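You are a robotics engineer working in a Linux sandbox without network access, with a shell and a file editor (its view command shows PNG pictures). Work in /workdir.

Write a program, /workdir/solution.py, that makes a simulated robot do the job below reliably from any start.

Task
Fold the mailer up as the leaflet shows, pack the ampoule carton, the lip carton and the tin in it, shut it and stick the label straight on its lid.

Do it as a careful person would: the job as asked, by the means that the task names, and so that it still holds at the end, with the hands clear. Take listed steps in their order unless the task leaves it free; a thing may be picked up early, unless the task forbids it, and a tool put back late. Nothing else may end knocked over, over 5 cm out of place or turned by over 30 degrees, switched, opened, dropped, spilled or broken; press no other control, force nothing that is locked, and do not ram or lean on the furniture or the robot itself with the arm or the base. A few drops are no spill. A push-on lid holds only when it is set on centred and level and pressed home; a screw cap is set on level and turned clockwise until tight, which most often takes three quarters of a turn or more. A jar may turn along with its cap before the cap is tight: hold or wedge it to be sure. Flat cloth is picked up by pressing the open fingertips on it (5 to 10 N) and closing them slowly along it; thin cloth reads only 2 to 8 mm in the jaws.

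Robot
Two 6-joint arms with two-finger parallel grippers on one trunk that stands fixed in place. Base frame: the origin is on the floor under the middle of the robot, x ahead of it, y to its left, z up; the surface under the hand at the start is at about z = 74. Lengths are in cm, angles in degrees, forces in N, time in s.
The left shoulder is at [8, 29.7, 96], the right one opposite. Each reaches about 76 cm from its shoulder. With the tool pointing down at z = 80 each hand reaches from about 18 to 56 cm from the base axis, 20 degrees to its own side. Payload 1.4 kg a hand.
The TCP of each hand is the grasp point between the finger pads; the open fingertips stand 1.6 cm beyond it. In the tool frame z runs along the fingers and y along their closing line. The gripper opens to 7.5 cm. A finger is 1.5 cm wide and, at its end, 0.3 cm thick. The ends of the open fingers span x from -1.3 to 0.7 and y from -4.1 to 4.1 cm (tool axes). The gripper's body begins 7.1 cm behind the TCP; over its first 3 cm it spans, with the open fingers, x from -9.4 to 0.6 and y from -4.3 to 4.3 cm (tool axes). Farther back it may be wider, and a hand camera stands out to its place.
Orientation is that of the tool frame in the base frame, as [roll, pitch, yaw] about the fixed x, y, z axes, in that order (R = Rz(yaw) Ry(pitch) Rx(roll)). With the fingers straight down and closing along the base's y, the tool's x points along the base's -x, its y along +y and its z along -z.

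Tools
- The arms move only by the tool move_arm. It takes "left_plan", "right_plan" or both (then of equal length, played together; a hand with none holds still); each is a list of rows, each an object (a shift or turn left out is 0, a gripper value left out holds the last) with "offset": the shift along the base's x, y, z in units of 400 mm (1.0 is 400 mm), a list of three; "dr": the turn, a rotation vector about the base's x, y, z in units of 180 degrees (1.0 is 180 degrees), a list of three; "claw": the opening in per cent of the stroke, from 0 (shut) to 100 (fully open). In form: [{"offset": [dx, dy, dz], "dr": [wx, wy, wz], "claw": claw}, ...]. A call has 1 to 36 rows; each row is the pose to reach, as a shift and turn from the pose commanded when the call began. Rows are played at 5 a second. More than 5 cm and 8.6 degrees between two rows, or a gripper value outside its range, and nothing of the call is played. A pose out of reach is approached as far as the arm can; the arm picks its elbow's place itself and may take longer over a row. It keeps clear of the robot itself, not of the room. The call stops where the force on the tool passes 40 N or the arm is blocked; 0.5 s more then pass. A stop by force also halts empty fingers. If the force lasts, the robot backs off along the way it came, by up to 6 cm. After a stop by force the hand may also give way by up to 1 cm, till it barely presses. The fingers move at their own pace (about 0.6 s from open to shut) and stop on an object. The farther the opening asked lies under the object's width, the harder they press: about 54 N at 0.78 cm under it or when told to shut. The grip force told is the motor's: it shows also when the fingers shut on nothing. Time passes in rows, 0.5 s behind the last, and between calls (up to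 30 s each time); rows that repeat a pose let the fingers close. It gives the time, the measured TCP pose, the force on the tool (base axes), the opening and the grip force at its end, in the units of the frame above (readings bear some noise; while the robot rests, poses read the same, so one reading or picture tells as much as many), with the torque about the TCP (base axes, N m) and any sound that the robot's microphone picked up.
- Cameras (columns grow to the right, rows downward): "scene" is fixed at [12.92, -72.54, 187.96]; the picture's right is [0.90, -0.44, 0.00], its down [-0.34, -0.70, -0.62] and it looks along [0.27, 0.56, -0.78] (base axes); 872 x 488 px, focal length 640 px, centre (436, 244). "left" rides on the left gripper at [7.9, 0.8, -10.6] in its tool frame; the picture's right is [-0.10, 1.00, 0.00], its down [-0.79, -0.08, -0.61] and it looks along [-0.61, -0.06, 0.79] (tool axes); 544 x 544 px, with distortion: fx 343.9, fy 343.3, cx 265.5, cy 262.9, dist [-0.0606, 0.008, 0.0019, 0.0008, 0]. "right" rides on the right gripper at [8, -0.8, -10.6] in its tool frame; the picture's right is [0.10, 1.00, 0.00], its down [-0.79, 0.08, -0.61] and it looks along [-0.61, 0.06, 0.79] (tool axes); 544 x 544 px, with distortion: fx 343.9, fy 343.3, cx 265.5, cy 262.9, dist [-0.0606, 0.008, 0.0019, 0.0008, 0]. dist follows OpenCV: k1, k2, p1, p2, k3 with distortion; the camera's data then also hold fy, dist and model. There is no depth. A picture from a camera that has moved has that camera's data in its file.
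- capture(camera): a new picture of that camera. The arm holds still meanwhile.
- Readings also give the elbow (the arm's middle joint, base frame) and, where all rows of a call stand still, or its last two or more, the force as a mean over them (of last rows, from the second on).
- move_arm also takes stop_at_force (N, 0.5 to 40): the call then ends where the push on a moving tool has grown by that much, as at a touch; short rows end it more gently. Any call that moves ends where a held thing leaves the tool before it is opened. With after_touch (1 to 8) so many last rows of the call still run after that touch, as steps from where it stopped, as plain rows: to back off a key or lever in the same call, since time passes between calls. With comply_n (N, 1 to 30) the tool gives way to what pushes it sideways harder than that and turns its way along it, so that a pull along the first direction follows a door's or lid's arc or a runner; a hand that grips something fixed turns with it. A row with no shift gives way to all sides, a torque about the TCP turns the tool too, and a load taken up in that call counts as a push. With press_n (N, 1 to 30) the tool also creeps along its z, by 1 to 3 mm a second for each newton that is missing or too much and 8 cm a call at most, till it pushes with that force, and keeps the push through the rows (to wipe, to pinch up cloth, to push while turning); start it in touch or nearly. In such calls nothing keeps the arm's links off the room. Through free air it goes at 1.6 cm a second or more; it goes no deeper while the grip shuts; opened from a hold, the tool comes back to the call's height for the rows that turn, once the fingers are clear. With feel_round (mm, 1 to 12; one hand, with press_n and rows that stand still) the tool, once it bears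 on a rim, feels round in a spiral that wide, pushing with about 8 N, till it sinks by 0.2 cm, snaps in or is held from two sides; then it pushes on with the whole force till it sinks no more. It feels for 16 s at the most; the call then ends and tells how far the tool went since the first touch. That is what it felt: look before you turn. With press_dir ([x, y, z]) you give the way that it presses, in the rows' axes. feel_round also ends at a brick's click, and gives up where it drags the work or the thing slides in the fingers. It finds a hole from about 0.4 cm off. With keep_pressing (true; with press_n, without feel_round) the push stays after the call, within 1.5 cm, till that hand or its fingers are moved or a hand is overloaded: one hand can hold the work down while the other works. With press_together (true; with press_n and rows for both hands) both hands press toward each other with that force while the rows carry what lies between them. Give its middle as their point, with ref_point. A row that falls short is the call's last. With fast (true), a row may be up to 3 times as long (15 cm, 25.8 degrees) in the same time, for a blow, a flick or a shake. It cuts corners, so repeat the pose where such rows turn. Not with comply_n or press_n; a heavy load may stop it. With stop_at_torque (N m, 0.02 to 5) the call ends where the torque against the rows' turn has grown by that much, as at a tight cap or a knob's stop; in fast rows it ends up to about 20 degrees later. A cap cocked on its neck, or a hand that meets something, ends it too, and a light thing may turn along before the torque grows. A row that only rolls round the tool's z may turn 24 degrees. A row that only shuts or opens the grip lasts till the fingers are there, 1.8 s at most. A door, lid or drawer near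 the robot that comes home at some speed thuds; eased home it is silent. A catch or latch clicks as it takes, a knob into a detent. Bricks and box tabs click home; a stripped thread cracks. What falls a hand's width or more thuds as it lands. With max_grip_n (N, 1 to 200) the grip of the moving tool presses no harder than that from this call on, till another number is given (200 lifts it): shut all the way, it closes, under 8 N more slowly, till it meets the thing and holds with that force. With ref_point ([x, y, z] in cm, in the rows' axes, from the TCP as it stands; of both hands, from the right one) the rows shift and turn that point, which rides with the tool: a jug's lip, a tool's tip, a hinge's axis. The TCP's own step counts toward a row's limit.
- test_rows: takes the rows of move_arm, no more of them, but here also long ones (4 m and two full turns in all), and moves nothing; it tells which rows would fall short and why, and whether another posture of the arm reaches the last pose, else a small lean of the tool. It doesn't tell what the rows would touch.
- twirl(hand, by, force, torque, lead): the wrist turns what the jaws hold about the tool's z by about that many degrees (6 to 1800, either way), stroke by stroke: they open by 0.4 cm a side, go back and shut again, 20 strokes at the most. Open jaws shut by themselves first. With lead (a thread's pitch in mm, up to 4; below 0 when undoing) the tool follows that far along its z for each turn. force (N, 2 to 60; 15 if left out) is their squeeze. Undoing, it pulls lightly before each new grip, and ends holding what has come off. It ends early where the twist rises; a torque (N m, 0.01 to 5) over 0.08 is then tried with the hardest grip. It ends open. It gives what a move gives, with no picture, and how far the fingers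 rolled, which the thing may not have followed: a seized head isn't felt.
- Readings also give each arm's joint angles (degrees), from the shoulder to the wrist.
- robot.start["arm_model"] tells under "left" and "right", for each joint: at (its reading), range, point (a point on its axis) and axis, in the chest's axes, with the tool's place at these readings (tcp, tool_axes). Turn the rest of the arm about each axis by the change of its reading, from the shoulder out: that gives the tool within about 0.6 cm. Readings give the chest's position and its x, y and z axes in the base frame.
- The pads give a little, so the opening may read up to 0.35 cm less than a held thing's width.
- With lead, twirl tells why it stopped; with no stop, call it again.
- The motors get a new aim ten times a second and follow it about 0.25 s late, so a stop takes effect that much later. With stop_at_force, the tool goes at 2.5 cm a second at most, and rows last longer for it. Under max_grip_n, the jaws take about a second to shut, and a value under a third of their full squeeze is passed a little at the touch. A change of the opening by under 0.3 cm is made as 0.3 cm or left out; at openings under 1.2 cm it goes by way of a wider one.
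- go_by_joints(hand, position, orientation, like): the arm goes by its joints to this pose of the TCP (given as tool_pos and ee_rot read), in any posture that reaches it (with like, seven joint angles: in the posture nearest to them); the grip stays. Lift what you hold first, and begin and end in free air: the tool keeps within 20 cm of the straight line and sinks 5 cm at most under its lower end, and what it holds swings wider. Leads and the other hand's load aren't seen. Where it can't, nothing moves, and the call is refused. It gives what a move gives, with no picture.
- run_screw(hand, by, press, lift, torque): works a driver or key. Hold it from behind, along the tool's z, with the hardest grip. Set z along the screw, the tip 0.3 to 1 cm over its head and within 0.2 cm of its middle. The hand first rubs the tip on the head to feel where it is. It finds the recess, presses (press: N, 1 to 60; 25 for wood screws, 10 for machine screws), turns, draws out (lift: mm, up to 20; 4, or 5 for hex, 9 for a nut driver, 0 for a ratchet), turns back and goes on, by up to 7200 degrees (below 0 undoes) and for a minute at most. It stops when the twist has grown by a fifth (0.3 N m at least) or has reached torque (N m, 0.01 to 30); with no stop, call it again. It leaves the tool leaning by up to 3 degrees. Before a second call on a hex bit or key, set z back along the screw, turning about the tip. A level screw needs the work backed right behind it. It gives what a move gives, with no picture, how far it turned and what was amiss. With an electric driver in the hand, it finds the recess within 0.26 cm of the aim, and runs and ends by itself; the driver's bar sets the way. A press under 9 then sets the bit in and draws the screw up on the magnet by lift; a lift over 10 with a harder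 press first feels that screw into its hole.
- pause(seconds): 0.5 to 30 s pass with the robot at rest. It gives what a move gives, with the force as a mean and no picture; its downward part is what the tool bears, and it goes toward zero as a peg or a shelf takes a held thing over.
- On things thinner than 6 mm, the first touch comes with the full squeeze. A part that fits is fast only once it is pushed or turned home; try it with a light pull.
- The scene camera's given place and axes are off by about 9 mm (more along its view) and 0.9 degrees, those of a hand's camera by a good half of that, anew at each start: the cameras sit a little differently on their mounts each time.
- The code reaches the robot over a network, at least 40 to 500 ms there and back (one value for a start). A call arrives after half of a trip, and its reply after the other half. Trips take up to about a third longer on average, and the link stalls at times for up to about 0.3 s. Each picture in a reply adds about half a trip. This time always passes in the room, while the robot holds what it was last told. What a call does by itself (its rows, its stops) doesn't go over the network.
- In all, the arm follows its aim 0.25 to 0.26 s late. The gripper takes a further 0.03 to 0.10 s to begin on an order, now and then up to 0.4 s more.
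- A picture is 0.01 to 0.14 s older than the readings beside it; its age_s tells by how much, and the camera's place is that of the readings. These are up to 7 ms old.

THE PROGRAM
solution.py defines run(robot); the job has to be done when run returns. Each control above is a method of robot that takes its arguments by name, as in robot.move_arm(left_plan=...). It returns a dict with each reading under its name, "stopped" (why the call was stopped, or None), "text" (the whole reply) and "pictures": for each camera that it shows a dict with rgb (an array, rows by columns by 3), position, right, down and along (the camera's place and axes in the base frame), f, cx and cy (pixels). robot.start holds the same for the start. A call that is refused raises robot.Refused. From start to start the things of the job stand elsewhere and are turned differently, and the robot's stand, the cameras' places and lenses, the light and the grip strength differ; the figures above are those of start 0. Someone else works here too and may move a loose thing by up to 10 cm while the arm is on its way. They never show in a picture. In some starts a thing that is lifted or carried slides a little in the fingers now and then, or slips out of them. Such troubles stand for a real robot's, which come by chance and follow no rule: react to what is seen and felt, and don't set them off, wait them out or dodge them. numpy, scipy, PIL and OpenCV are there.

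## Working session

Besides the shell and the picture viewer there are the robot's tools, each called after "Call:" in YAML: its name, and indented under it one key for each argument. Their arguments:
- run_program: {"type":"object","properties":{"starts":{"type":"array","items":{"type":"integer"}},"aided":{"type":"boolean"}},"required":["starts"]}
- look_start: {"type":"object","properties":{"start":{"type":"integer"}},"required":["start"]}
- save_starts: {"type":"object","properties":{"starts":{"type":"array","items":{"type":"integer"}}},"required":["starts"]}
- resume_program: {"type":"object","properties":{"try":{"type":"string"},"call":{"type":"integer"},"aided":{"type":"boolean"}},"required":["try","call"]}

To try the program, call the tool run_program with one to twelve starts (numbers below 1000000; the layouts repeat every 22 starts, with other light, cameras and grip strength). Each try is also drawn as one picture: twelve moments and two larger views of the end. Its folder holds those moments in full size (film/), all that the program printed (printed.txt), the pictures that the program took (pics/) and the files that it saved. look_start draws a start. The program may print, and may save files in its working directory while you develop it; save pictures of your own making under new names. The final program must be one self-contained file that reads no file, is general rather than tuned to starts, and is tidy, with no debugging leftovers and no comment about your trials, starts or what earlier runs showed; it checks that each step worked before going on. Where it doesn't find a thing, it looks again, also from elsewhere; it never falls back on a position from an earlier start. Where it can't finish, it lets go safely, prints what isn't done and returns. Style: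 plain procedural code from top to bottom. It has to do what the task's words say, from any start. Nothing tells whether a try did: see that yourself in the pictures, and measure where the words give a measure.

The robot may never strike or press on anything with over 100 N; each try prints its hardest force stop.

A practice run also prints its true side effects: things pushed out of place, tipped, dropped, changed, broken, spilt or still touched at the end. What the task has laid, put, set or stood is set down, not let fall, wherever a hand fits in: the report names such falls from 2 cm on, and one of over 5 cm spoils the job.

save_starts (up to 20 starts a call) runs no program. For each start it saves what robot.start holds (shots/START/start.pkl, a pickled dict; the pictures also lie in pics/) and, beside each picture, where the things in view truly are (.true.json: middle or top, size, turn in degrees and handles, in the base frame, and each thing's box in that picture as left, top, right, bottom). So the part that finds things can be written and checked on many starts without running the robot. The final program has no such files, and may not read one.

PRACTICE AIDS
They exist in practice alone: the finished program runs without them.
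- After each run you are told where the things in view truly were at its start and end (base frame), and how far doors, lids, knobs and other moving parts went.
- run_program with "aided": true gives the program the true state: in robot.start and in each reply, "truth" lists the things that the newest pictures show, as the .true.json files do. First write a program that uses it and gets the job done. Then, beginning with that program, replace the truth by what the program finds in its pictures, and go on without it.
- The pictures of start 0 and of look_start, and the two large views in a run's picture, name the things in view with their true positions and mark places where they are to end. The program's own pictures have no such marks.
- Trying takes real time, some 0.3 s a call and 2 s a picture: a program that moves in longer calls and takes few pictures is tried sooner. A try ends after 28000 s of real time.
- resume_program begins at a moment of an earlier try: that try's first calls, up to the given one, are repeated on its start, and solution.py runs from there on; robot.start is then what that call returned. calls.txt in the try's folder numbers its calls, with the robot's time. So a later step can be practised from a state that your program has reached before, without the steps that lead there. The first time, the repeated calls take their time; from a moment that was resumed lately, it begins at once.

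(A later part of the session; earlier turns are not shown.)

```bash
cd /workdir; cat src/40_fold.py; cat src/45_walls.py
```

```text
# ---------------------------------------------------------------- laying the blank straight

def room_round(pose):
    """The room between the flat blank at this pose and the tray or the feeder."""
    points = placed(pose, BLANK_OUTLINE)
    rooms = []
    for name in ('tray', 'feeder'):
        local = (points - placed(S.places[name], np.zeros(3))) @ about(Z, S.places[name][2])
        beyond = np.abs(local[:, :2]) - np.array(SIZES[name][:2]) / 2
        rooms.append((length(np.maximum(beyond, 0)) + np.minimum(beyond.max(1), 0)).min())
    return rooms


def work_pose(x):
    """The straight pose at this distance that leaves most room beside the side flaps and suits both arms."""
    def cost(y):
        tray, feeder = room_round((x, y, -90))
        return 3 * max(4.5 - tray, 0) + 3 * max(6 - feeder, 0) + 0.25 * abs(y)
    return np.array([x, min(np.arange(-22, 22, 0.5), key=cost), -90])


def next_pose(goal):
    """Where the next drag should take the blank: nearer to the goal, clear of the other things, on the table."""
    turn = wrap(goal[2] - S.mailer[2])
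    turn /= np.ceil(max(abs(turn), 1) / 40)

    def cost(pose):
        total = 0.2 * length(pose[:2] - goal[:2])
        for share in (0.35, 0.7, 1):
            on_way = S.mailer + share * (pose - S.mailer)
            ahead = placed(on_way, BLANK_OUTLINE)[:, 0]
            total += sum(max(1.5 - room, 0) for room in room_round(on_way))
            total += max(max(BEAM[0] + 1.5, S.edge - 7) - ahead.min(), 0) + max(ahead.max() - S.edge - 46.5, 0)
        return total
    shifts = np.arange(-10, 10.1, 1.25)
    return min((np.array([goal[0] + dx, goal[1] + dy, S.mailer[2] + turn]) for dx, dy in product(shifts, shifts)), key=cost)


def drag(target):
    """Both hands press on the card and carry it over the table to the target pose."""
    start = S.mailer.copy()
    poses = [start + share * (target - start) for share in np.linspace(0, 1, 5)]
    spots = np.vstack([[(u, v, CARD) for u, v in product(np.linspace(-8, 8, 7), (-2, 1, 4, 8))],
                       [(u, v, CARD) for u, v in product((-15, -13, 13, 15), (-2, 0, 2))],
                       [(u, v, CARD) for u, v in product((-6, 0, 6), (-9, 15)) if abs(S.folds.get('front wall', 0)) < 5]])
    tracks = np.array([placed(pose, spots) for pose in poses])
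    middle = tracks[2].mean(0)
    plans = {}
    for hand in HANDS:
        liked = np.array([min(middle[0] - 2, 42), 0.7 * middle[1] - 9 * OUTWARD[hand], TABLE])
        off_table = np.maximum(S.edge + 3 - tracks[..., 0].min(0), 0)
        track = tracks[:, np.argmin(length(tracks[2] - liked) + 9 * off_table)]

        def make(lean, forward, yaw):
            R = tool(lean, forward, yaw)
            ahead = about(Z, 90) @ (track[-1] - track[0]) * (OUTWARD[hand], 1, 0)
            pull = 3.8 * ahead / max(length(ahead), 0.5)
            steps = ([(track[0], 9, 0), (track[0], 1.5, 0), (track[0], -0.1, 0), (track[0], -0.1, -8 * Z)]
                     + [(p, -0.1, pull - 8 * Z) for p in track] + [(track[-1], -0.1, -7 * Z), (track[-1], 0, 0), (track[-1], 9, 0)])
            return [at(hand, (0, 0, CARD + dip(R) + z), R, push=push + np.zeros(3), pose=(*p[:2], -90)) for p, z, push in steps]
        other = swept('left', plans['left']) if plans else None
        plans[hand] = make(**choose(hand, make, obstacles(), other, lean=(25, 35, 15), forward=(10, 20, 30, 0), yaw=(0, 20, 40)))
    arrive({hand: ways[0] for hand, ways in plans.items()})
    for part, cm in ((slice(1, 2), 3), (slice(2, -1), 0.9), (slice(-1, None), 3)):
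        if not move({hand: ways[part] for hand, ways in plans.items()}, cm, settle=0):
            raise Failed('the hands were stopped while they moved the blank')
    S.mailer = target


def arrive(goals):
    """Brings both hands to their goals, the one first that the other is less in the way of."""
    cloud = obstacles()
    costs = {hand: trouble(hand, [goal], cloud, standing(OTHER[hand])) for hand, goal in goals.items()}
    order = sorted(goals, key=costs.get)
    if costs[order[0]] > 6:
        park(order[1])
    for hand in order:
        travel(hand, goals[hand])


def lay_straight(x):
    for _ in range(9):
        goal = work_pose(x)
        if length(goal[:2] - S.mailer[:2]) < 1.5 and abs(wrap(goal[2] - S.mailer[2])) < 5:
            return
        drag(next_pose(goal))
        find_mailer()
    raise Failed('the blank could not be laid straight')


# ---------------------------------------------------------------- creasing flaps that lie on the table

def hold_down(hand, places, avoid, sweeps=(), force=25):
    """Presses the mailer on the table with the shut fingers, out of the way of the other hand's waypoints."""
    def make(place, lean, forward, yaw):
        R = tool(lean, forward, yaw)
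        return [at(hand, (*place, z + CARD + dip(R)), R, push=push)
                for z, push in ((9, (0, 0, 0)), (1.8, (0, 0, 0)), (-0.1, (0, 0, 0)), (-0.1, (0, 0, -force)))]
    chosen = choose(hand, make, obstacles(sweeps=sweeps), swept(OTHER[hand], avoid),
                    place=places, lean=(20, 30, 10, 40), forward=(10, 0, 20, -10), yaw=(0, -25, 25, -50, 50))
    arrive({hand: make(**chosen)[0], OTHER[hand]: avoid[0]})
    look(hand)
    ways = make(**chosen)
    stroke(hand, ways[:2], cm=3, settle=0)
    stroke(hand, ways[2:], cm=0.7)


def let_go(hand):
    here = S.aim[hand]
    stroke(hand, [shifted(here, 0.3 * Z), shifted(here, 8.5 * Z)], cm=2.5, settle=0)


# A flap that lies on the table: a point of its hinge, the way it runs from there and how far.
Flap = namedtuple('Flap', 'hinge runs span')


def round_hinge(flap, angle, radius, behind=0.45, lowest=0.5):
    """The place just behind the flap's outer face at this angle and distance from its hinge."""
    c, s = cos_sin(angle)
    place = flap.hinge + flap.runs * (radius * c + behind * s)
    return place + Z * max(CARD / 2 + radius * s - behind * c, lowest)


def leaning(flap, R, lean):
    return about(np.cross(flap.runs, Z), -lean) @ R


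def pry_ways(hand, flap, R, floor=0.0, edge=0.0):
    """The upright finger meets the table beside the flap, pushes on its edge and lifts it by friction."""
    def beside(out, z, inward=0, down=0):
        return at(hand, flap.hinge + flap.runs * (flap.span + 0.3 + out) + z * Z, R, push=-inward * flap.runs - down * Z)
    lift = []
    for angle in np.linspace(0, 48, 4):
        c, s = cos_sin(angle)
        lift.append(at(hand, flap.hinge + flap.runs * (0.3 + edge + flap.span * c) + Z * (floor + 0.3 + flap.span * s), R,
                       push=-7.5 * (c * flap.runs + 0.3 * s * Z)))
    return SimpleNamespace(over=[beside(1.3, 9), beside(1.3, 3)], touch=[beside(1.3, dip(R)), beside(1.3, dip(R) - 0.1, down=6)],
                           push=[beside(1.3, floor, 2, 4), beside(0, floor, 10, 4), beside(0, floor, 7.5, 3)], lift=lift,
                           leave=[beside(0.5, 0.75 * flap.span + 0.5), beside(1.8, 0.6 * flap.span)])


def joined(parts):
    return [way for ways in vars(parts).values() for way in ways]


def pry(hand, flap, R):
    stroke(hand, pry_ways(hand, flap, R).over, cm=3)
    look(hand)
    ways = pry_ways(hand, flap, R)
    stroke(hand, ways.over[1:] + ways.touch, cm=0.8)
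    floor = tip_on_mailer(hand)[2]
    stroke(hand, pry_ways(hand, flap, R, floor).push, cm=0.6)
    edge = np.clip((tip_on_mailer(hand) - flap.hinge) @ flap.runs - flap.span - 0.3, -0.8, 0.8)
    ways = pry_ways(hand, flap, R, floor, edge)
    stroke(hand, ways.lift, cm=1.6, settle=0)
    stroke(hand, ways.leave, cm=2)


def scoop_ways(hand, flap, R, leans, radius, top):
    """The leaning finger gets under the raised edge and carries the flap round its hinge to the top angle."""
    def way(angle, distance, push=(0, 0, 0)):
        tilted = leaning(flap, R, np.interp(angle, (0, 70), leans))
        return at(hand, round_hinge(flap, angle, distance, lowest=dip(tilted) + 0.15), tilted, push=push)
    span = flap.span
    enter = [way(30, span + 3), way(0, span + 1.5), way(0, span - 0.6), way(20, span - 0.9), way(40, span - 1.4)]
    carry = [way(angle, radius) for angle in np.linspace(60, top, 2 + int(top - 60) // 18)]
    if top < 170:
        return SimpleNamespace(enter=enter, carry=carry, leave=[way(top - 25, span), way(top - 40, span + 3)])
    return SimpleNamespace(enter=enter, carry=carry + [way(top + 3, radius, -4 * Z)],
                           leave=[way(150, radius), way(120, radius), way(95, radius + 0.5), way(72, span + 0.5), way(62, span + 4)])


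def crease(hand, name, flap, postures, leans, radius, top, hold_places, pressed=0.0):
    """Lifts a flap off the table and folds it to the top angle, while the other hand holds the blank down."""
    cloud = obstacles(without=[name])
    upright = choose(hand, lambda R: joined(pry_ways(hand, flap, R)), cloud, None, R=postures)['R']
    scoop = choose(hand, lambda R, leans: joined(scoop_ways(hand, flap, R, leans, radius, top)), cloud, None, R=postures, leans=leans)
    path = joined(pry_ways(hand, flap, upright)) + joined(scoop_ways(hand, flap, radius=radius, top=top, **scoop))
    hold_down(OTHER[hand], hold_places, path, [{name: angle} for angle in np.arange(90, top + 1, 40)])
    for _ in range(3):
        pry(hand, flap, upright)
        look(hand)
        if raised(name):
            break
    ways = scoop_ways(hand, flap, radius=radius, top=top, **scoop)
    stroke(hand, ways.enter[:1], cm=3, settle=0)
    stroke(hand, ways.enter[1:] + ways.carry, settle=1 + round(5 * pressed))
    stroke(hand, ways.leave, cm=1.8)
    look(hand)
    let_go(OTHER[hand])


def raised(name):
    return True


def fold_front_wall():
    flap = Flap(np.array([2.5, -FLOOR_V, 0]), -Y, WALL)
    crease('right', 'front wall', flap, [tool(lean, spin=90) for lean in (12, 20, 5)], [(25, 35), (15, 30), (8, 25), (4, 15)],
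           4.8, 172, [(0, 3.8), (1, 3.8), (2, 4.2)])


def lift_side_flap(hand):
    flap = Flap(np.array([17.5, 0, 0]), X, FLAP_U - 17.5)
    crease(hand, hand + ' inner wall', flap, [tool(0, forward, yaw) for yaw in (0, 15) for forward in (5, 12, 18)],
           [(45, 45), (35, 40), (25, 35)], 5, 85, [(3, 0), (5, 0)])


def fold_back_ear(hand):
    flap = Flap(np.array([EAR_U, 8.5, 0]), X, 5.1)
    crease(hand, hand + ' back ear', flap, [tool(0, forward, yaw) for yaw in (0, 15, 25) for forward in (8, 15, 22)],
           [(45, 45), (35, 40), (25, 35)], 3.5, 172, [(3, 4), (5, 3.5)], pressed=1.5)


# ---------------------------------------------------------------- folding flaps that stand

def pinch_fold_ways(hand, hinge, runs, toward, R, radius):
    """One open finger leads a standing flap round its hinge; then both press it flat on the panel it hangs on."""
    def way(angle, gap, distance=radius, behind=0.45):
        c, s = cos_sin(angle)
        return at(hand, hinge + runs * (distance * c + behind * s) + toward * (distance * s - behind * c), R, gap, finger=toward)
    flat = at(hand, hinge - runs * radius + toward * 0.2, R, 1.6)
    return SimpleNamespace(
        carry=[way(angle, 5.5) for angle in (-25, 0, 25, 50, 75, 100, 120, 135)] + [way(150, 3.6), flat],
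        leave=[flat, way(150, 3.6), way(130, 5), way(110, 5.5), way(90, 5.5, behind=1.0)])


def fold_front_ear(hand):
    name = hand + ' front ear'

    def make(lean, forward):
        ways = pinch_fold_ways(hand, np.array([EAR_U + 0.6, -FLOOR_V, 2.6]), X, Y, tool(lean, forward, spin=90), 3.8)
        ways.carry[:0] = [shifted(ways.carry[0], 6.5 * Z)]
        ways.leave += [shifted(ways.leave[-1], 6.5 * Z)]
        return ways
    chosen = choose(hand, lambda **choice: joined(make(**choice)), obstacles(without=[name, 'front wall']), None,
                    lean=(28, 20, 12), forward=(0, 8))
    hold_down(OTHER[hand], [(4, 2), (6, 3)], joined(make(**chosen)), force=15)
    look(hand)
    ways = make(**chosen)
    stroke(hand, ways.carry[:2], cm=2.5, settle=0)
    stroke(hand, ways.carry[2:])
    grip(hand, 0, force=8, wait=1.0)
    stroke(hand, ways.leave)
    look(hand)
    let_go(OTHER[hand])


# ---------------------------------------------------------------- the back wall and the double side walls

def back_wall_ways(hand, start, end, forward):
    """The fingers take the standing back ear from above and turn with it round the back wall's hinge."""
    def way(angle, gap=0.0, back_off=0.0):
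        R = tool(0, forward + angle - start)
        pinch = np.array([EAR_U + 0.2, FLOOR_V, CARD / 2]) + about(X, angle) @ (0, 4.9, 2.9)
        return at(hand, pinch + (1.2 - back_off) * R[:, 2], R, gap)
    return SimpleNamespace(take=[way(start, 4, 7), way(start, 4, 4), way(start, 4)],
                           carry=[way(angle) for angle in np.linspace(start, end, 9)],
                           back=[way(angle) for angle in np.linspace(end, 0.5 * (end - 5), 4)],
                           leave=[way(0.5 * (end - 5), 4), way(0.5 * (end - 5), 4, 7)])


def raise_back_wall(hand):
    cloud = obstacles(without=[hand + ' back ear', 'back wall', 'lid', 'tuck flap', hand + ' wing'])
    stages = [(0, 64), (29, 91)]

    def make(forward):
        return [way for start, end in stages for way in joined(back_wall_ways(hand, start, end, forward))]
    forward = choose(hand, make, cloud, None, forward=(-2,))['forward']
    hold_down(OTHER[hand], [(1, -1.5), (3, -1.5), (5, -1.5)], make(forward), [{'back wall': angle} for angle in (30, 60, 75, 90)], force=20)
    for start, end in stages:
        stroke(hand, back_wall_ways(hand, S.folds.get('back wall', 0), end, forward).take[:1], cm=3)
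        look(hand)
        ways = back_wall_ways(hand, S.folds.get('back wall', 0), end, forward)
        stroke(hand, ways.take, cm=2)
        grip(hand, 0, force=40)
        stroke(hand, ways.carry, degrees=5)
        look(hand)
        if end < 90:
            stroke(hand, ways.back)
            grip(hand, 4)
            stroke(hand, ways.leave, cm=2.5)
            if DRY: S.folds['back wall'] = 29
    let_go(OTHER[hand])


def roll_ways(hand, forward):
    """The shut fingers raise the side flap; then one holds the outer wall while the other leads the inner wall down."""
    flap = Flap(np.array([FLOOR_U, -0.7, 0]), X, FLAP_U - FLOOR_U)

    def behind(angle, radius, lean, gap):
        R = tool(lean, forward)
        return at(hand, round_hinge(flap, angle, radius, lowest=1.0), R, gap, finger=Z)

    def astride(outer, inner):
        across = np.array(inner) - outer
        R = tool(np.degrees(np.arctan2(across[1], -across[0])), forward)
        return at(hand, ((outer[0] + inner[0]) / 2, flap.hinge[1], (outer[1] + inner[1]) / 2), R, length(across))
    return SimpleNamespace(
        enter=[behind(25, 18, 45, 0), behind(0, 16, 45, 0), behind(0, 12, 45, 0)],
        carry=[behind(20, 11.3, 50, 0), behind(40, 10.8, 58, 2.5), behind(55, 10.6, 62, 5), behind(72, 10.6, 62, 7.3),
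               behind(88, 10.6, 62, 7.3), astride((10.5, 3.6), (7.2, 10.2))],
        roll=[astride((10.45, 3.6), (6.1, 8.8)), astride((10.45, 3.6), (5.7, 7.1)), astride((10.45, 3.6), (6, 5.4)),
              astride((10.45, 3.4), (7, 3.9)), astride((10.45, 2.6), (8.4, 2.6))])


def roll_side(hand):
    parts = [f'{hand} {name}' for name in ('outer wall', 'wall top', 'inner wall', 'front ear', 'back ear')]
    chosen = choose(hand, lambda forward: joined(roll_ways(hand, forward)), obstacles(without=parts), standing(OTHER[hand]),
                    forward=(24, 28, 20, 15))
    travel(hand, roll_ways(hand, **chosen).enter[0])
    look(hand)
    ways = roll_ways(hand, **chosen)
    stroke(hand, ways.enter, cm=1.8)
    for way in ways.carry + ways.roll:
        stroke(hand, [way], max_grip_n=200)
    look(hand)
    grip(hand, 0, force=25)
    look(hand)
```

```bash
cd /workdir; cat dev/aid.py dev/truthlook.py dev/mk dev/lg; cat dev/t1.py dev/t2.py dev/t3.py
```

```text
# ================================================================ development aids
import builtins, pickle, json, base64, sys, time
np.set_printoptions(precision=2, suppress=True, linewidth=200)
T = {}; QS = []
DRY = __name__ == '__main__'
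def log(*a):
    if DRY: builtins.print(*a)
    else:
        with open('log.txt', 'a') as f: builtins.print(*a, file=f)
def note(r):
    for t in r.get('truth') or []: T[t['name']] = t
def short(n): return ''.join(w[0] if w not in ('wing', 'top') else w[0].upper() for w in n.split())
def angles(r):
    d = {t['name'].replace('mailer ', ''): t for t in r.get('truth') or []}
    m = d.get('mailer')
    return (f"{m['centre'][0]},{m['centre'][1]},{m['yaw']:.0f} t{m.get('tilt')} " if m else '') + ' '.join(short(n) + ':%.0f' % t['now'] for n, t in sorted(d.items()) if 'now' in t and abs(t['now']) > 1.5)
class Spy:
    def __init__(self, robot): self.r = robot; self.start = robot.start; self.n = 0; self.Refused = robot.Refused; self.looks = []
    def move_arm(self, **kw):
        r = self.r.move_arm(**kw); self.n += 1; note(r)
        extra = [l for l in r['text'].split('\n') if l and not l.startswith(('left_', 'right_', 'left joints allow', 'right joints allow', 'time_s', 'chest', 'truth', 'stops so'))]
        if extra or r['stopped']: log('   TEXT', r['stopped'], extra)
        return r
    def capture(self, camera):
        r = self.r.capture(camera=camera); self.n += 1; note(r)
        log(f'#{self.n + BASE} cap {camera[0]}', angles(r))
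        self.looks.append(dict(call=self.n + BASE, camera=camera, truth=dict(T), fresh=[t['name'] for t in r.get('truth') or []], state=state(), reply={k: v for k, v in r.items() if k not in ('pictures', 'truth')}))
        if not DRY: pickle.dump(self.looks, open('looks.pkl', 'wb'))
        return r
    def __getattr__(self, k): return getattr(self.r, k)
def state(): return pickle.loads(pickle.dumps({k: (v if k not in ('aim', 'sent') else {h: tuple(w) for h, w in v.items()}) for k, v in vars(S).items() if k not in ('robot', 'reply')}))
def checkpoint(name):
    log(f'== CHECKPOINT {name} call {S.robot.n + BASE} t={S.reply["time_s"]}')
    if not DRY: pickle.dump((S.robot.n + BASE, state(), T), open(f'cp_{name}.pkl', 'wb'))
def why(arm, cloud, other):
    c = arm.centres[:arm.real]; d, i = cloud.query(c); d = d - arm.radii; r, b = np.unravel_index(d.argmin(), d.shape)
    loc = (cloud.data[i[r, b]] - placed(S.mailer, np.zeros(3))) @ about(Z, S.mailer[2])
    out = 'cloud %.1f ball %d row %d/%d at %s' % (d.min(), b, r, arm.real, loc.round(0))
    out += ' table %.1f' % (c[..., 2] - TABLE - arm.radii)[:, :len(ARM_BALLS)].min()
    out += ' beam %.1f' % (np.hypot(np.maximum(arm.centres[:, 5:, 0] - BEAM[0], 0), np.maximum(arm.centres[:, 5:, 2] - BEAM[1], 0)) - arm.radii[5:]).min()
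    if other is not None: out += ' arm %.1f' % min((length(arm.centres[:, :, None] - o[None, None]) - arm.radii[:, None] - other.radii).min() for o in other.centres)
    return out
_move, _choose = move, choose
def move(plans, *a, **k):
    ok = _move(plans, *a, **k)
    if not DRY and ok:
        for h in plans: QS.append((h, loaded_joints(h, [S.aim[h]]), loaded_joints(h, [S.sent[h]])[0], S.lead[h], S.reply[h + '_joint angles'], S.aim[h].push))
        pickle.dump(QS, open('qs.pkl', 'wb'))
    f = sys._getframe(1); names = []
    while f and len(names) < 2:
        if f.f_code.co_name not in ('stroke', 'grip'): names.append(f'{f.f_code.co_name}:{f.f_lineno}')
        f = f.f_back
    if VERBOSE and not DRY and (VERBOSE > 1 or not names[0].startswith(('travel', 'let_go')) or not ok):
        B = about(Z, S.mailer[2])
        for h, w in plans.items():
            f1 = lambda v: ' '.join('%.1f' % x for x in v)
            log(f'#{S.robot.n + BASE} {names[0].split(":")[0]} {h[0]} tip {f1(tip_on_mailer(h))} err {f1((reading(h).p - w[-1].p) @ B * (OUTWARD[h], 1, 1))} F {" ".join("%.0f" % x for x in np.array(S.reply[h + "_ft_force"]) @ B * (OUTWARD[h], 1, 1))} g{S.reply[h + "_finger_gap"]} |', angles(S.reply))
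    return ok
def choose(hand, make, cloud, other, **choices):
    t = time.time(); c = _choose(hand, make, cloud, other, **choices); ways = make(**c); arm = swept(hand, ways)
    cost = trouble(hand, ways, cloud, other)
    if cost > 3 or (DRY and '-v' in sys.argv):
        log('  choose', sys._getframe(1).f_code.co_name, hand[0], {k: (v if np.ndim(v) < 2 else [i for i, x in enumerate(choices[k]) if x is v][0]) for k, v in c.items()},
            'cost %.1f margin %.0f q3 %.0f strain %.0f room %.1f (%.1fs)' % (cost, limit_margin(arm.q), arm.q[:, 2].min(), arm.strain, room_for(arm, cloud, other), time.time() - t), why(arm, cloud, other) if room_for(arm, cloud, other) < 1 else '')
    return c
_stroke = stroke
def stroke(hand, ways, *a, **k):
    if sys._getframe(1).f_code.co_name == 'travel':
        arm = swept(hand, [S.aim[hand]._replace(push=np.zeros(3)), *ways]); room = room_for(arm, obstacles(), standing(OTHER[hand]))
        if room < 0.5: log('  TRAVEL', hand, sys._getframe(2).f_code.co_name, 'room %.1f margin %.0f' % (room, limit_margin(arm.q)), why(arm, obstacles(), standing(OTHER[hand])))
    return _stroke(hand, ways, *a, **k)
def pose_of(t): return np.array([t['centre'][0], t['centre'][1], t['yaw']])
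def from_truth():
    if DRY and hasattr(S, 'mailer'): return
    S.mailer = pose_of(T['mailer'])
    S.folds.update({n[7:]: t['now'] for n, t in T.items() if 'now' in t and n.startswith('mailer ')})
    for a, b in (('tray', 'goods tray'), ('feeder', 'label feeder'), ('label', 'label')):
        if b in T: S.places[a] = pose_of(T[b])
    if 'feeder' not in S.places: S.places['feeder'] = np.r_[placed(S.places['label'], (0, 4.3, 0))[:2], S.places['label'][2]]
    if 'tray' not in S.places: S.places['tray'] = np.array([T['tin']['centre'][0] + 3.2, T['tin']['centre'][1], -90])
    S.edge = S.places['label'][0] - 21.5
class Dry:
    Refused = RuntimeError
    def __init__(self, start):
        self.start = pickle.load(open(f'/workdir/shots/{start}/start.pkl', 'rb')); self.time = 0; self.pics = 0
        self.start['truth'] = sum((json.load(open(f'/workdir/shots/{start}/pics/000_{c}.true.json'))['things'] for c in ('scene', 'left', 'right')), [])
        self.s = {k: v for k, v in self.start.items() if k != 'truth'}; self.s['text'] = ''
    def move_arm(self, **kw):
        for h in HANDS:
            for r in kw.get(h + '_plan', [])[-1:]:
                self.s[h + '_tool_pos'] = np.array(self.s[h + '_tool_pos']) + 40 * np.array(r['offset'])
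                self.s[h + '_ee_rot'] = Rotation.from_matrix(turned(180 * np.array(r['dr'])) @ Rotation.from_euler('xyz', self.s[h + '_ee_rot'], degrees=True).as_matrix()).as_euler('xyz', degrees=True)
                self.s[h + '_finger_gap'] = r['claw'] * 0.075; n = len(kw[h + '_plan'])
        self.s['time_s'] = round(self.s['time_s'] + 0.8 + 0.2 * n, 1)
        return dict(self.s)
    def capture(self, camera): return dict(self.s)
def begin(robot):
    global BASE
    S.robot = Spy(robot); S.reply = robot.start; note(robot.start)
    S.aim, S.sent, S.lead, S.folds, S.places = {}, {}, {}, {}, {}
    S.slip, S.twist = {h: np.zeros(3) for h in HANDS}, {h: np.eye(3) for h in HANDS}
    for h in HANDS: start_from_reading(h, robot.start[h + '_finger_gap'])
    if RESUME:
        BASE, st, t = pickle.loads(base64.b64decode(RESUME)); T.update(t)
        for k, v in st.items(): setattr(S, k, v if k not in ('aim', 'sent') else {h: Way(*w) for h, w in v.items()})
        if not DRY: note(robot.start)
        else:
            for h, w in S.sent.items(): robot.s.update({h + '_tool_pos': w.p - FINGERTIP * w.R[:, 2], h + '_ee_rot': Rotation.from_matrix(w.R).as_euler('xyz', degrees=True)})
BASE, VERBOSE, RESUME = 0, 1, None
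def look(hand):
    S.robot.capture(camera=hand); from_truth()
def find_mailer():
    S.robot.capture(camera='scene'); from_truth()
if DRY:
    def tip_on_mailer(hand): return (S.aim[hand].p - placed(S.mailer, np.zeros(3))) @ about(Z, S.mailer[2]) * (OUTWARD[hand], 1, 1)
#!/usr/bin/env python3
"""mk TEST [-r cp.pkl] [-d starts...] [-u]: builds solution.py from src + dev aids, and dry-runs it"""
import sys,glob,base64,subprocess,os
os.chdir('/workdir'); a=sys.argv[1:]
parts=sorted(glob.glob('src/*.py'))+['dev/aid.py']+([] if '-u' in a else ['dev/truthlook.py'])+[a[0]]
s=''.join(open(p).read() for p in parts)
if '-r' in a: s+='RESUME = %r\n'%base64.b64encode(open(a[a.index('-r')+1],'rb').read())
s+='''if DRY:
    run(Dry(int(sys.argv[1]))); print('dry ok', S.reply['time_s'], 's', S.robot.n, 'calls', len(S.robot.looks), 'looks')
'''
open('solution.py','w').write(s); compile(s,'solution.py','exec')
if '-d' in a:
    for k in a[a.index('-d')+1:]:
        if not k.isdigit(): break
        r=subprocess.run(['python3','solution.py',k]+(['-v'] if '-v' in a else []),capture_output=True,text=True)
        print('--- start',k); print('\n'.join(l for l in r.stdout.split('\n') if l and ' cap ' not in l and 'CHECKP' not in l)+r.stderr[-600:])
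#!/bin/bash
# lg [run-number-or-dir] [grep pattern]
cd /workdir; if [ -z "$1" ] || [ "$1" = - ]; then d=$(ls -d runs/* | tail -1); else d=$(ls -d runs/$1* | tail -1); fi; echo $d; grep -E "${2:-.}" $d/log.txt | cut -c1-200; cat $d/printed.txt | tail -8
def expect(**k):
    if DRY: S.folds.update({a.replace('_', ' '): b for a, b in k.items()})
def run(robot):
    begin(robot); from_truth()
    lay_straight(max(S.edge + 14.5, 36.5)); checkpoint('straight')
    fold_front_wall(); expect(front_wall=92); checkpoint('front')
    fold_front_ear('right'); expect(right_front_ear=98)
    fold_front_ear('left'); expect(left_front_ear=98); checkpoint('frontears')
    if S.mailer[0] > max(S.edge + 7, 40) + 2: lay_straight(max(S.edge + 7, 40))
    for h in ('right', 'left'):
        lift_side_flap(h); expect(**{h + ' inner wall': 15, h + ' wall top': 15, h + ' outer wall': 8})
        fold_back_ear(h); expect(**{h + ' back ear': 98})
    checkpoint('flat')
def run(robot):
    global VERBOSE
    begin(robot); from_truth()
    flap = Flap(np.array([5.5, -FLOOR_V, 0]), -Y, WALL); h='right'
    R = tool(0, spin=90)
    hold_down('left', [(2, 3), (3, 3)], joined(pry_ways(h, flap, R)), force=20)
    stroke('left', [S.aim['left']._replace(push=S.aim['left'].push - 3.5 * X)])
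    VERBOSE = 0
    for u, R, F, gap in ((5.5, tool(0, 7, spin=90), 5.5, 7), (5.5, tool(0, -10, spin=90), 9, 0)):
        flap = Flap(np.array([u, -FLOOR_V, 0]), -Y, WALL)
        off = 0 if gap else 0.3
        def way(r, z, inward=0, down=0, angle=0):
            c, s = cos_sin(angle)
            return at(h, flap.hinge + flap.runs * (r + off) + z * Z, R, gap, -inward * flap.runs - down * Z, finger=flap.runs)
        tip = lambda: tip_on_mailer(h) + (gap / 2) * np.sign(R[:, 1] @ flap.runs) * R[:, 1]
        stroke(h, [way(8.1, 9), way(8.1, 3)], cm=3); look(h)
        stroke(h, [way(8.1, 0.1), way(8.1, 0, 0, 6)], cm=0.8)
        floor = tip()[2]
        stroke(h, [way(8.1, floor, 2, 4), way(6.8, floor, min(F + 2, 9), 3), way(6.8, floor, F, 3)], cm=0.6)
        edge = np.clip((tip() - flap.hinge) @ flap.runs - flap.span - off, -0.8, 0.8)
        look(h); log('floor edge', floor, edge)
        for angle in (-2, 1, 4, 7, 10, 13, 16, 20, 26, 34, 44):
            c, s = cos_sin(angle)
            stroke(h, [way(edge + 6.8 * c, floor + 0.3 + 6.8 * s, F * c)], settle=0)
            w = T.get('mailer front wall', {})
            log(angle, S.reply['time_s'], tip(), S.reply['right_ft_force'], w.get('now'), 'edge z %.2f cmd %.2f' % (6.8 * np.sin(np.radians(w.get('now', 0))), floor + 0.3 + 6.8 * s), S.reply['left_ft_force'])
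            if not DRY and angle > 3 and w.get('now', 0) < 1: break
        stroke(h, [way(8.5, 5), way(9, 8)], cm=2); look(h)
        if not DRY and T['mailer front wall']['now'] > 3: break
def run(robot):
    begin(robot); from_truth()
    stroke('right', back_wall_ways('right', 26, 87, -2).carry[-1:]); look('right')
    hand = 'left'
    ways = roll_ways(hand, 28)
    travel(hand, ways.enter[0]); look(hand)
    ways = roll_ways(hand, 28)
    stroke(hand, ways.enter, cm=1.8)
    stroke(hand, ways.carry, max_grip_n=200); look(hand)
    for way in ways.roll: stroke(hand, [way])
    look(hand); checkpoint('r1')
    R = tool(0, 28)
    stroke(hand, [at(hand, (9.6, -0.3, 1.2), R, 2.4, push=(0, 0, -6))]); look(hand)
    grip(hand, 1.6); grip(hand, 1.2); grip(hand, 0); look(hand)
    stroke(hand, [S.aim[hand]._replace(push=-14 * Z)]); look(hand)
    checkpoint('rolled')
    stroke('left', [shifted(S.aim[hand], 0)._replace(gap=4)]); look('left'); grip('right', 3, wait=1); look('right'); find_mailer()
```

View /workdir/start0/pics/000_scene.png

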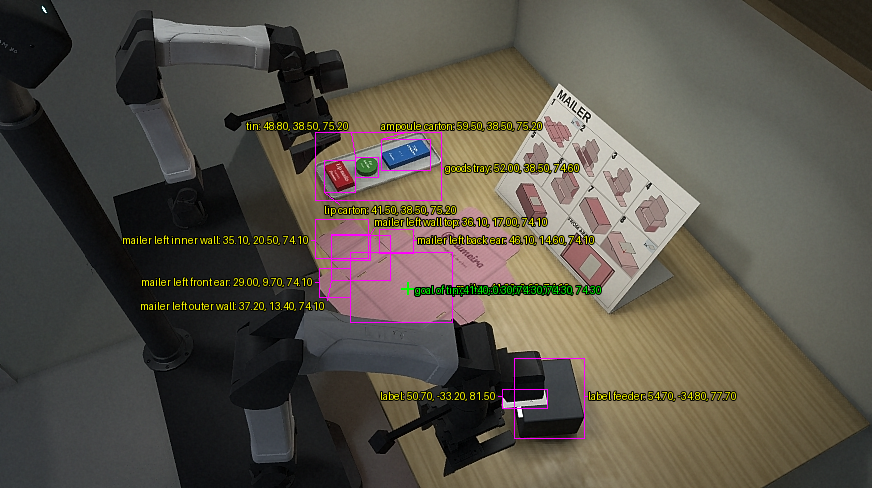

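```bash
cd /workdir; ls runs/037_start1 runs/037_start1/*; cat runs/037_start1/log.txt | cut -c1-220; cat dev/t5.py; ls pics v old
```

```text
runs/037_start1/calls.txt
runs/037_start1/cp_r1.pkl
runs/037_start1/cp_rolled.pkl
runs/037_start1/film.png
runs/037_start1/log.txt
runs/037_start1/looks.pkl
runs/037_start1/printed.txt
runs/037_start1/qs.pkl
runs/037_start1/solution.py

runs/037_start1:
calls.txt
cp_r1.pkl
cp_rolled.pkl
film
film.png
log.txt
looks.pkl
pics
printed.txt
qs.pkl
solution.py

runs/037_start1/film:
00_217s.png
01_229s.png
02_229s.png
03_241s.png
04_256s.png
05_256s.png
06_256s.png
07_270s.png
08_286s.png
09_286s.png
10_286s.png
11_286s.png

runs/037_start1/pics:
178_scene.json
178_scene.png
180_right.json
180_right.png
182_left.json
182_left.png
185_left.json
185_left.png
192_left.json
192_left.png
194_left.json
194_left.png
198_left.json
198_left.png
200_left.json
200_left.png
202_left.json
202_left.png
205_right.json
205_right.png
206_scene.json
206_scene.png
#144 run r tip 10.0 4.2 5.0 err -0.2 0.2 0.4 F 1 -4 -1 g0.2 | 40.5,-6.6,-95 t1 bw:86 lbe:96 rbe:88 riw:16 rwT:7
#145 cap r 40.5,-6.6,-95 t1 bw:86 lbe:96 rbe:88 riw:16 rwT:7
#147 cap l 40.5,-6.6,-95 t1 bw:86 liw:14 lwT:6 rbe:88 riw:16 rwT:7
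#148 run l tip 22.8 -0.7 0.9 err 0.5 0.0 -0.1 F 3 1 -0 g0.0 | 40.5,-6.8,-94 t1 bw:86 liw:15 lwT:8 rbe:89 riw:16 rwT:7
#149 run l tip 8.9 -0.4 7.2 err 0.1 0.3 0.3 F 3 -3 4 g7.28 | 40.3,-7.0,-93 t1 bw:86 lbe:96 liw:25 low:91 lwT:15 rbe:90 rwT:7
#150 cap l 40.3,-7.0,-93 t1 bw:86 liw:25 low:91 lwT:15 rbe:90 rwT:7
#151 run l tip 8.9 0.2 6.7 err 0.2 0.4 0.5 F 4 -2 -1 g6.76 | 40.3,-7.1,-94 t1 bw:86 liw:35 low:91 lwT:28 rbe:90 rwT:7
#152 run l tip 8.3 0.3 6.3 err -0.2 0.6 0.9 F 2 -2 -0 g5.92 | 40.3,-7.2,-94 t1 bw:86 liw:36 low:91 lwT:50 rbe:90 rwT:7
#153 run l tip 7.9 0.5 5.4 err -0.8 0.7 0.9 F 3 -4 2 g4.84 | 40.3,-7.2,-94 t0 bw:86 liw:34 low:91 lwT:74 rbe:90 rwT:7
#154 run l tip 8.2 0.5 4.7 err -0.9 0.7 1.0 F 2 -3 3 g3.5 | 40.3,-7.2,-94 t0 bw:86 liw:35 low:90 lwT:98 rbe:90 rwT:7
#155 run l tip 8.8 0.5 4.2 err -1.1 0.7 1.6 F 4 -4 7 g1.94 | 40.2,-7.4,-94 t0 bw:87 liw:62 low:90 lwT:99 rbe:90 rwT:7
#156 cap l 40.2,-7.4,-94 t0 bw:87 liw:62 low:90 lwT:99 rbe:90 rwT:7
== CHECKPOINT r1 call 156 t=274.1
#157 run l tip 9.1 -0.1 2.2 err -0.5 0.2 1.0 F 4 -3 12 g2.48 | 40.2,-7.1,-94 t0 bw:86 liw:65 low:89 lwT:97 rbe:90 rwT:7
#158 cap l 40.2,-7.1,-94 t0 bw:86 lbe:89 liw:65 low:89 lwT:97 rbe:90 rwT:7
#159 run l tip 9.0 -0.1 2.2 err -0.3 0.2 1.0 F 4 -3 12 g1.86 | 40.2,-7.2,-94 t0 bw:86 lbe:91 liw:91 low:90 lwT:77 rbe:90 rwT:7
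#160 run l tip 9.2 -0.1 2.2 err -0.1 0.2 1.0 F 3 -2 13 g1.24 | 40.2,-7.3,-94 t0 bw:86 lbe:91 liw:106 low:90 lwT:69 rbe:90 rwT:7
#161 run l tip 9.3 -0.1 2.2 err -0.0 0.1 1.0 F 2 -1 13 g0.84 | 40.2,-7.4,-94 t0 bw:86 lbe:90 liw:111 low:90 lwT:69 rbe:91 rwT:7
#162 cap l 40.2,-7.4,-94 t0 bw:86 liw:111 low:90 lwT:69 rbe:91 rwT:7
#163 run l tip 9.7 -0.3 2.1 err 0.1 0.0 0.9 F 2 -2 20 g0.84 | 40.2,-7.4,-94 t0 bw:86 liw:111 low:90 lwT:69 rbe:91 rwT:7
#164 cap l 40.2,-7.4,-94 t0 bw:86 liw:111 low:90 lwT:69 rbe:91 rwT:7
== CHECKPOINT rolled call 164 t=281.2
#165 run l tip 9.9 -0.1 1.3 err 0.3 0.2 0.1 F 4 -4 -0 g4.04 | 40.2,-7.3,-94 t0 bw:86 liw:100 low:90 lwT:79 rbe:90 riw:16 rwT:7
#166 cap l 40.2,-7.3,-94 t0 bw:86 liw:100 low:90 lwT:79 rbe:90 riw:16 rwT:7
#167 run r tip 9.5 4.6 4.9 err 0.1 0.2 0.3 F -1 1 -2 g3.0 | 40.2,-7.3,-94 t0 bw:83 liw:100 low:90 lwT:80 rbe:90 riw:16 rwT:7
#168 cap r 40.2,-7.3,-94 t0 bw:83 liw:100 low:90 lwT:80 rbe:90 riw:16 rwT:7
#169 cap s 40.2,-7.3,-94 t0 bw:83 liw:100 low:90 lwT:80 rbe:90 riw:16 rwT:7
def pad_pry_ways(hand, flap, R, floor=0.0, edge=0.0, F=7.0, gap=7.0):
    def beside(out, z, inward=0, down=0):
        return at(hand, flap.hinge + flap.runs * (flap.span + out) + z * Z, R, gap, -inward * flap.runs - down * Z, finger=flap.runs)
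    lift = []
    for angle in np.linspace(0, 48, 4):
        c, s = cos_sin(angle)
        lift.append(at(hand, flap.hinge + flap.runs * (edge + flap.span * c) + Z * (floor + 0.3 + flap.span * s), R, gap,
                       -F * (c * flap.runs + 0.3 * s * Z), finger=flap.runs))
    return SimpleNamespace(over=[beside(1.3, 9), beside(1.3, 3)], touch=[beside(1.3, 0.1), beside(1.3, 0, down=6)],
                           push=[beside(1.3, floor, 2, 5), beside(0, floor, 7, 5)], seat=[beside(0, floor, 4, 12), beside(0, floor, F, 20)], lift=lift,
                           leave=[beside(0.5, 0.75 * flap.span + 0.5), beside(1.8, 0.9 * flap.span)])
def run(robot):
    begin(robot); from_truth()
    flap = Flap(np.array([2.5, -FLOOR_V, 0]), -Y, WALL); h='right'
    R = tool(5, 10, spin=90)
    hold_down('left', [(0, 3.5), (1, 3.5), (2, 3.5)], joined(pad_pry_ways(h, flap, R)), force=22)
    for u, R, F in ((2.5, tool(3, 9, spin=90), 6), (2.5, tool(0, 7, spin=90), 3.5)):
        ways = pad_pry_ways(h, flap, R, F=F)
        stroke(h, ways.over, cm=3); look(h)
        stroke(h, ways.touch, cm=0.8)
        tip = lambda: tip_on_mailer(h) + (S.aim[h].gap / 2) * np.sign(R[:, 1] @ flap.runs) * R[:, 1]
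        floor = tip()[2]; log('touch', tip())
        stroke(h, pad_pry_ways(h, flap, R, floor, F=F).push, cm=0.6)
        log('push', tip())
        stroke(h, pad_pry_ways(h, flap, R, floor, F=F).seat, cm=0.6); log('seat', tip())
        edge = np.clip((tip() - flap.hinge) @ flap.runs - flap.span, -0.8, 0.8)
        log('floor, edge', floor, edge)
        ways = pad_pry_ways(h, flap, R, floor, edge, F=F)
        stroke(h, ways.lift[:2], cm=1.8, settle=0); log(T.get('mailer front wall',{}).get('now')); stroke(h, ways.lift[2:], cm=1.8, settle=0)
        look(h)
        stroke(h, ways.leave, cm=2)
        if not DRY and T['mailer front wall']['now'] > 3: break
    checkpoint('pried')
old:
base.py
coll.py
coll0.py
e2.py
e3.py
e_lift.py
exp.py
kin.py
probes.py
sheet.py

pics:

v:
a.png
b.png
defl.py
lay.py
leaf.png
qs.py
reach.py
rect.py
sc0.png
sc12.png
sc18.png
sc6.png
top.py
```

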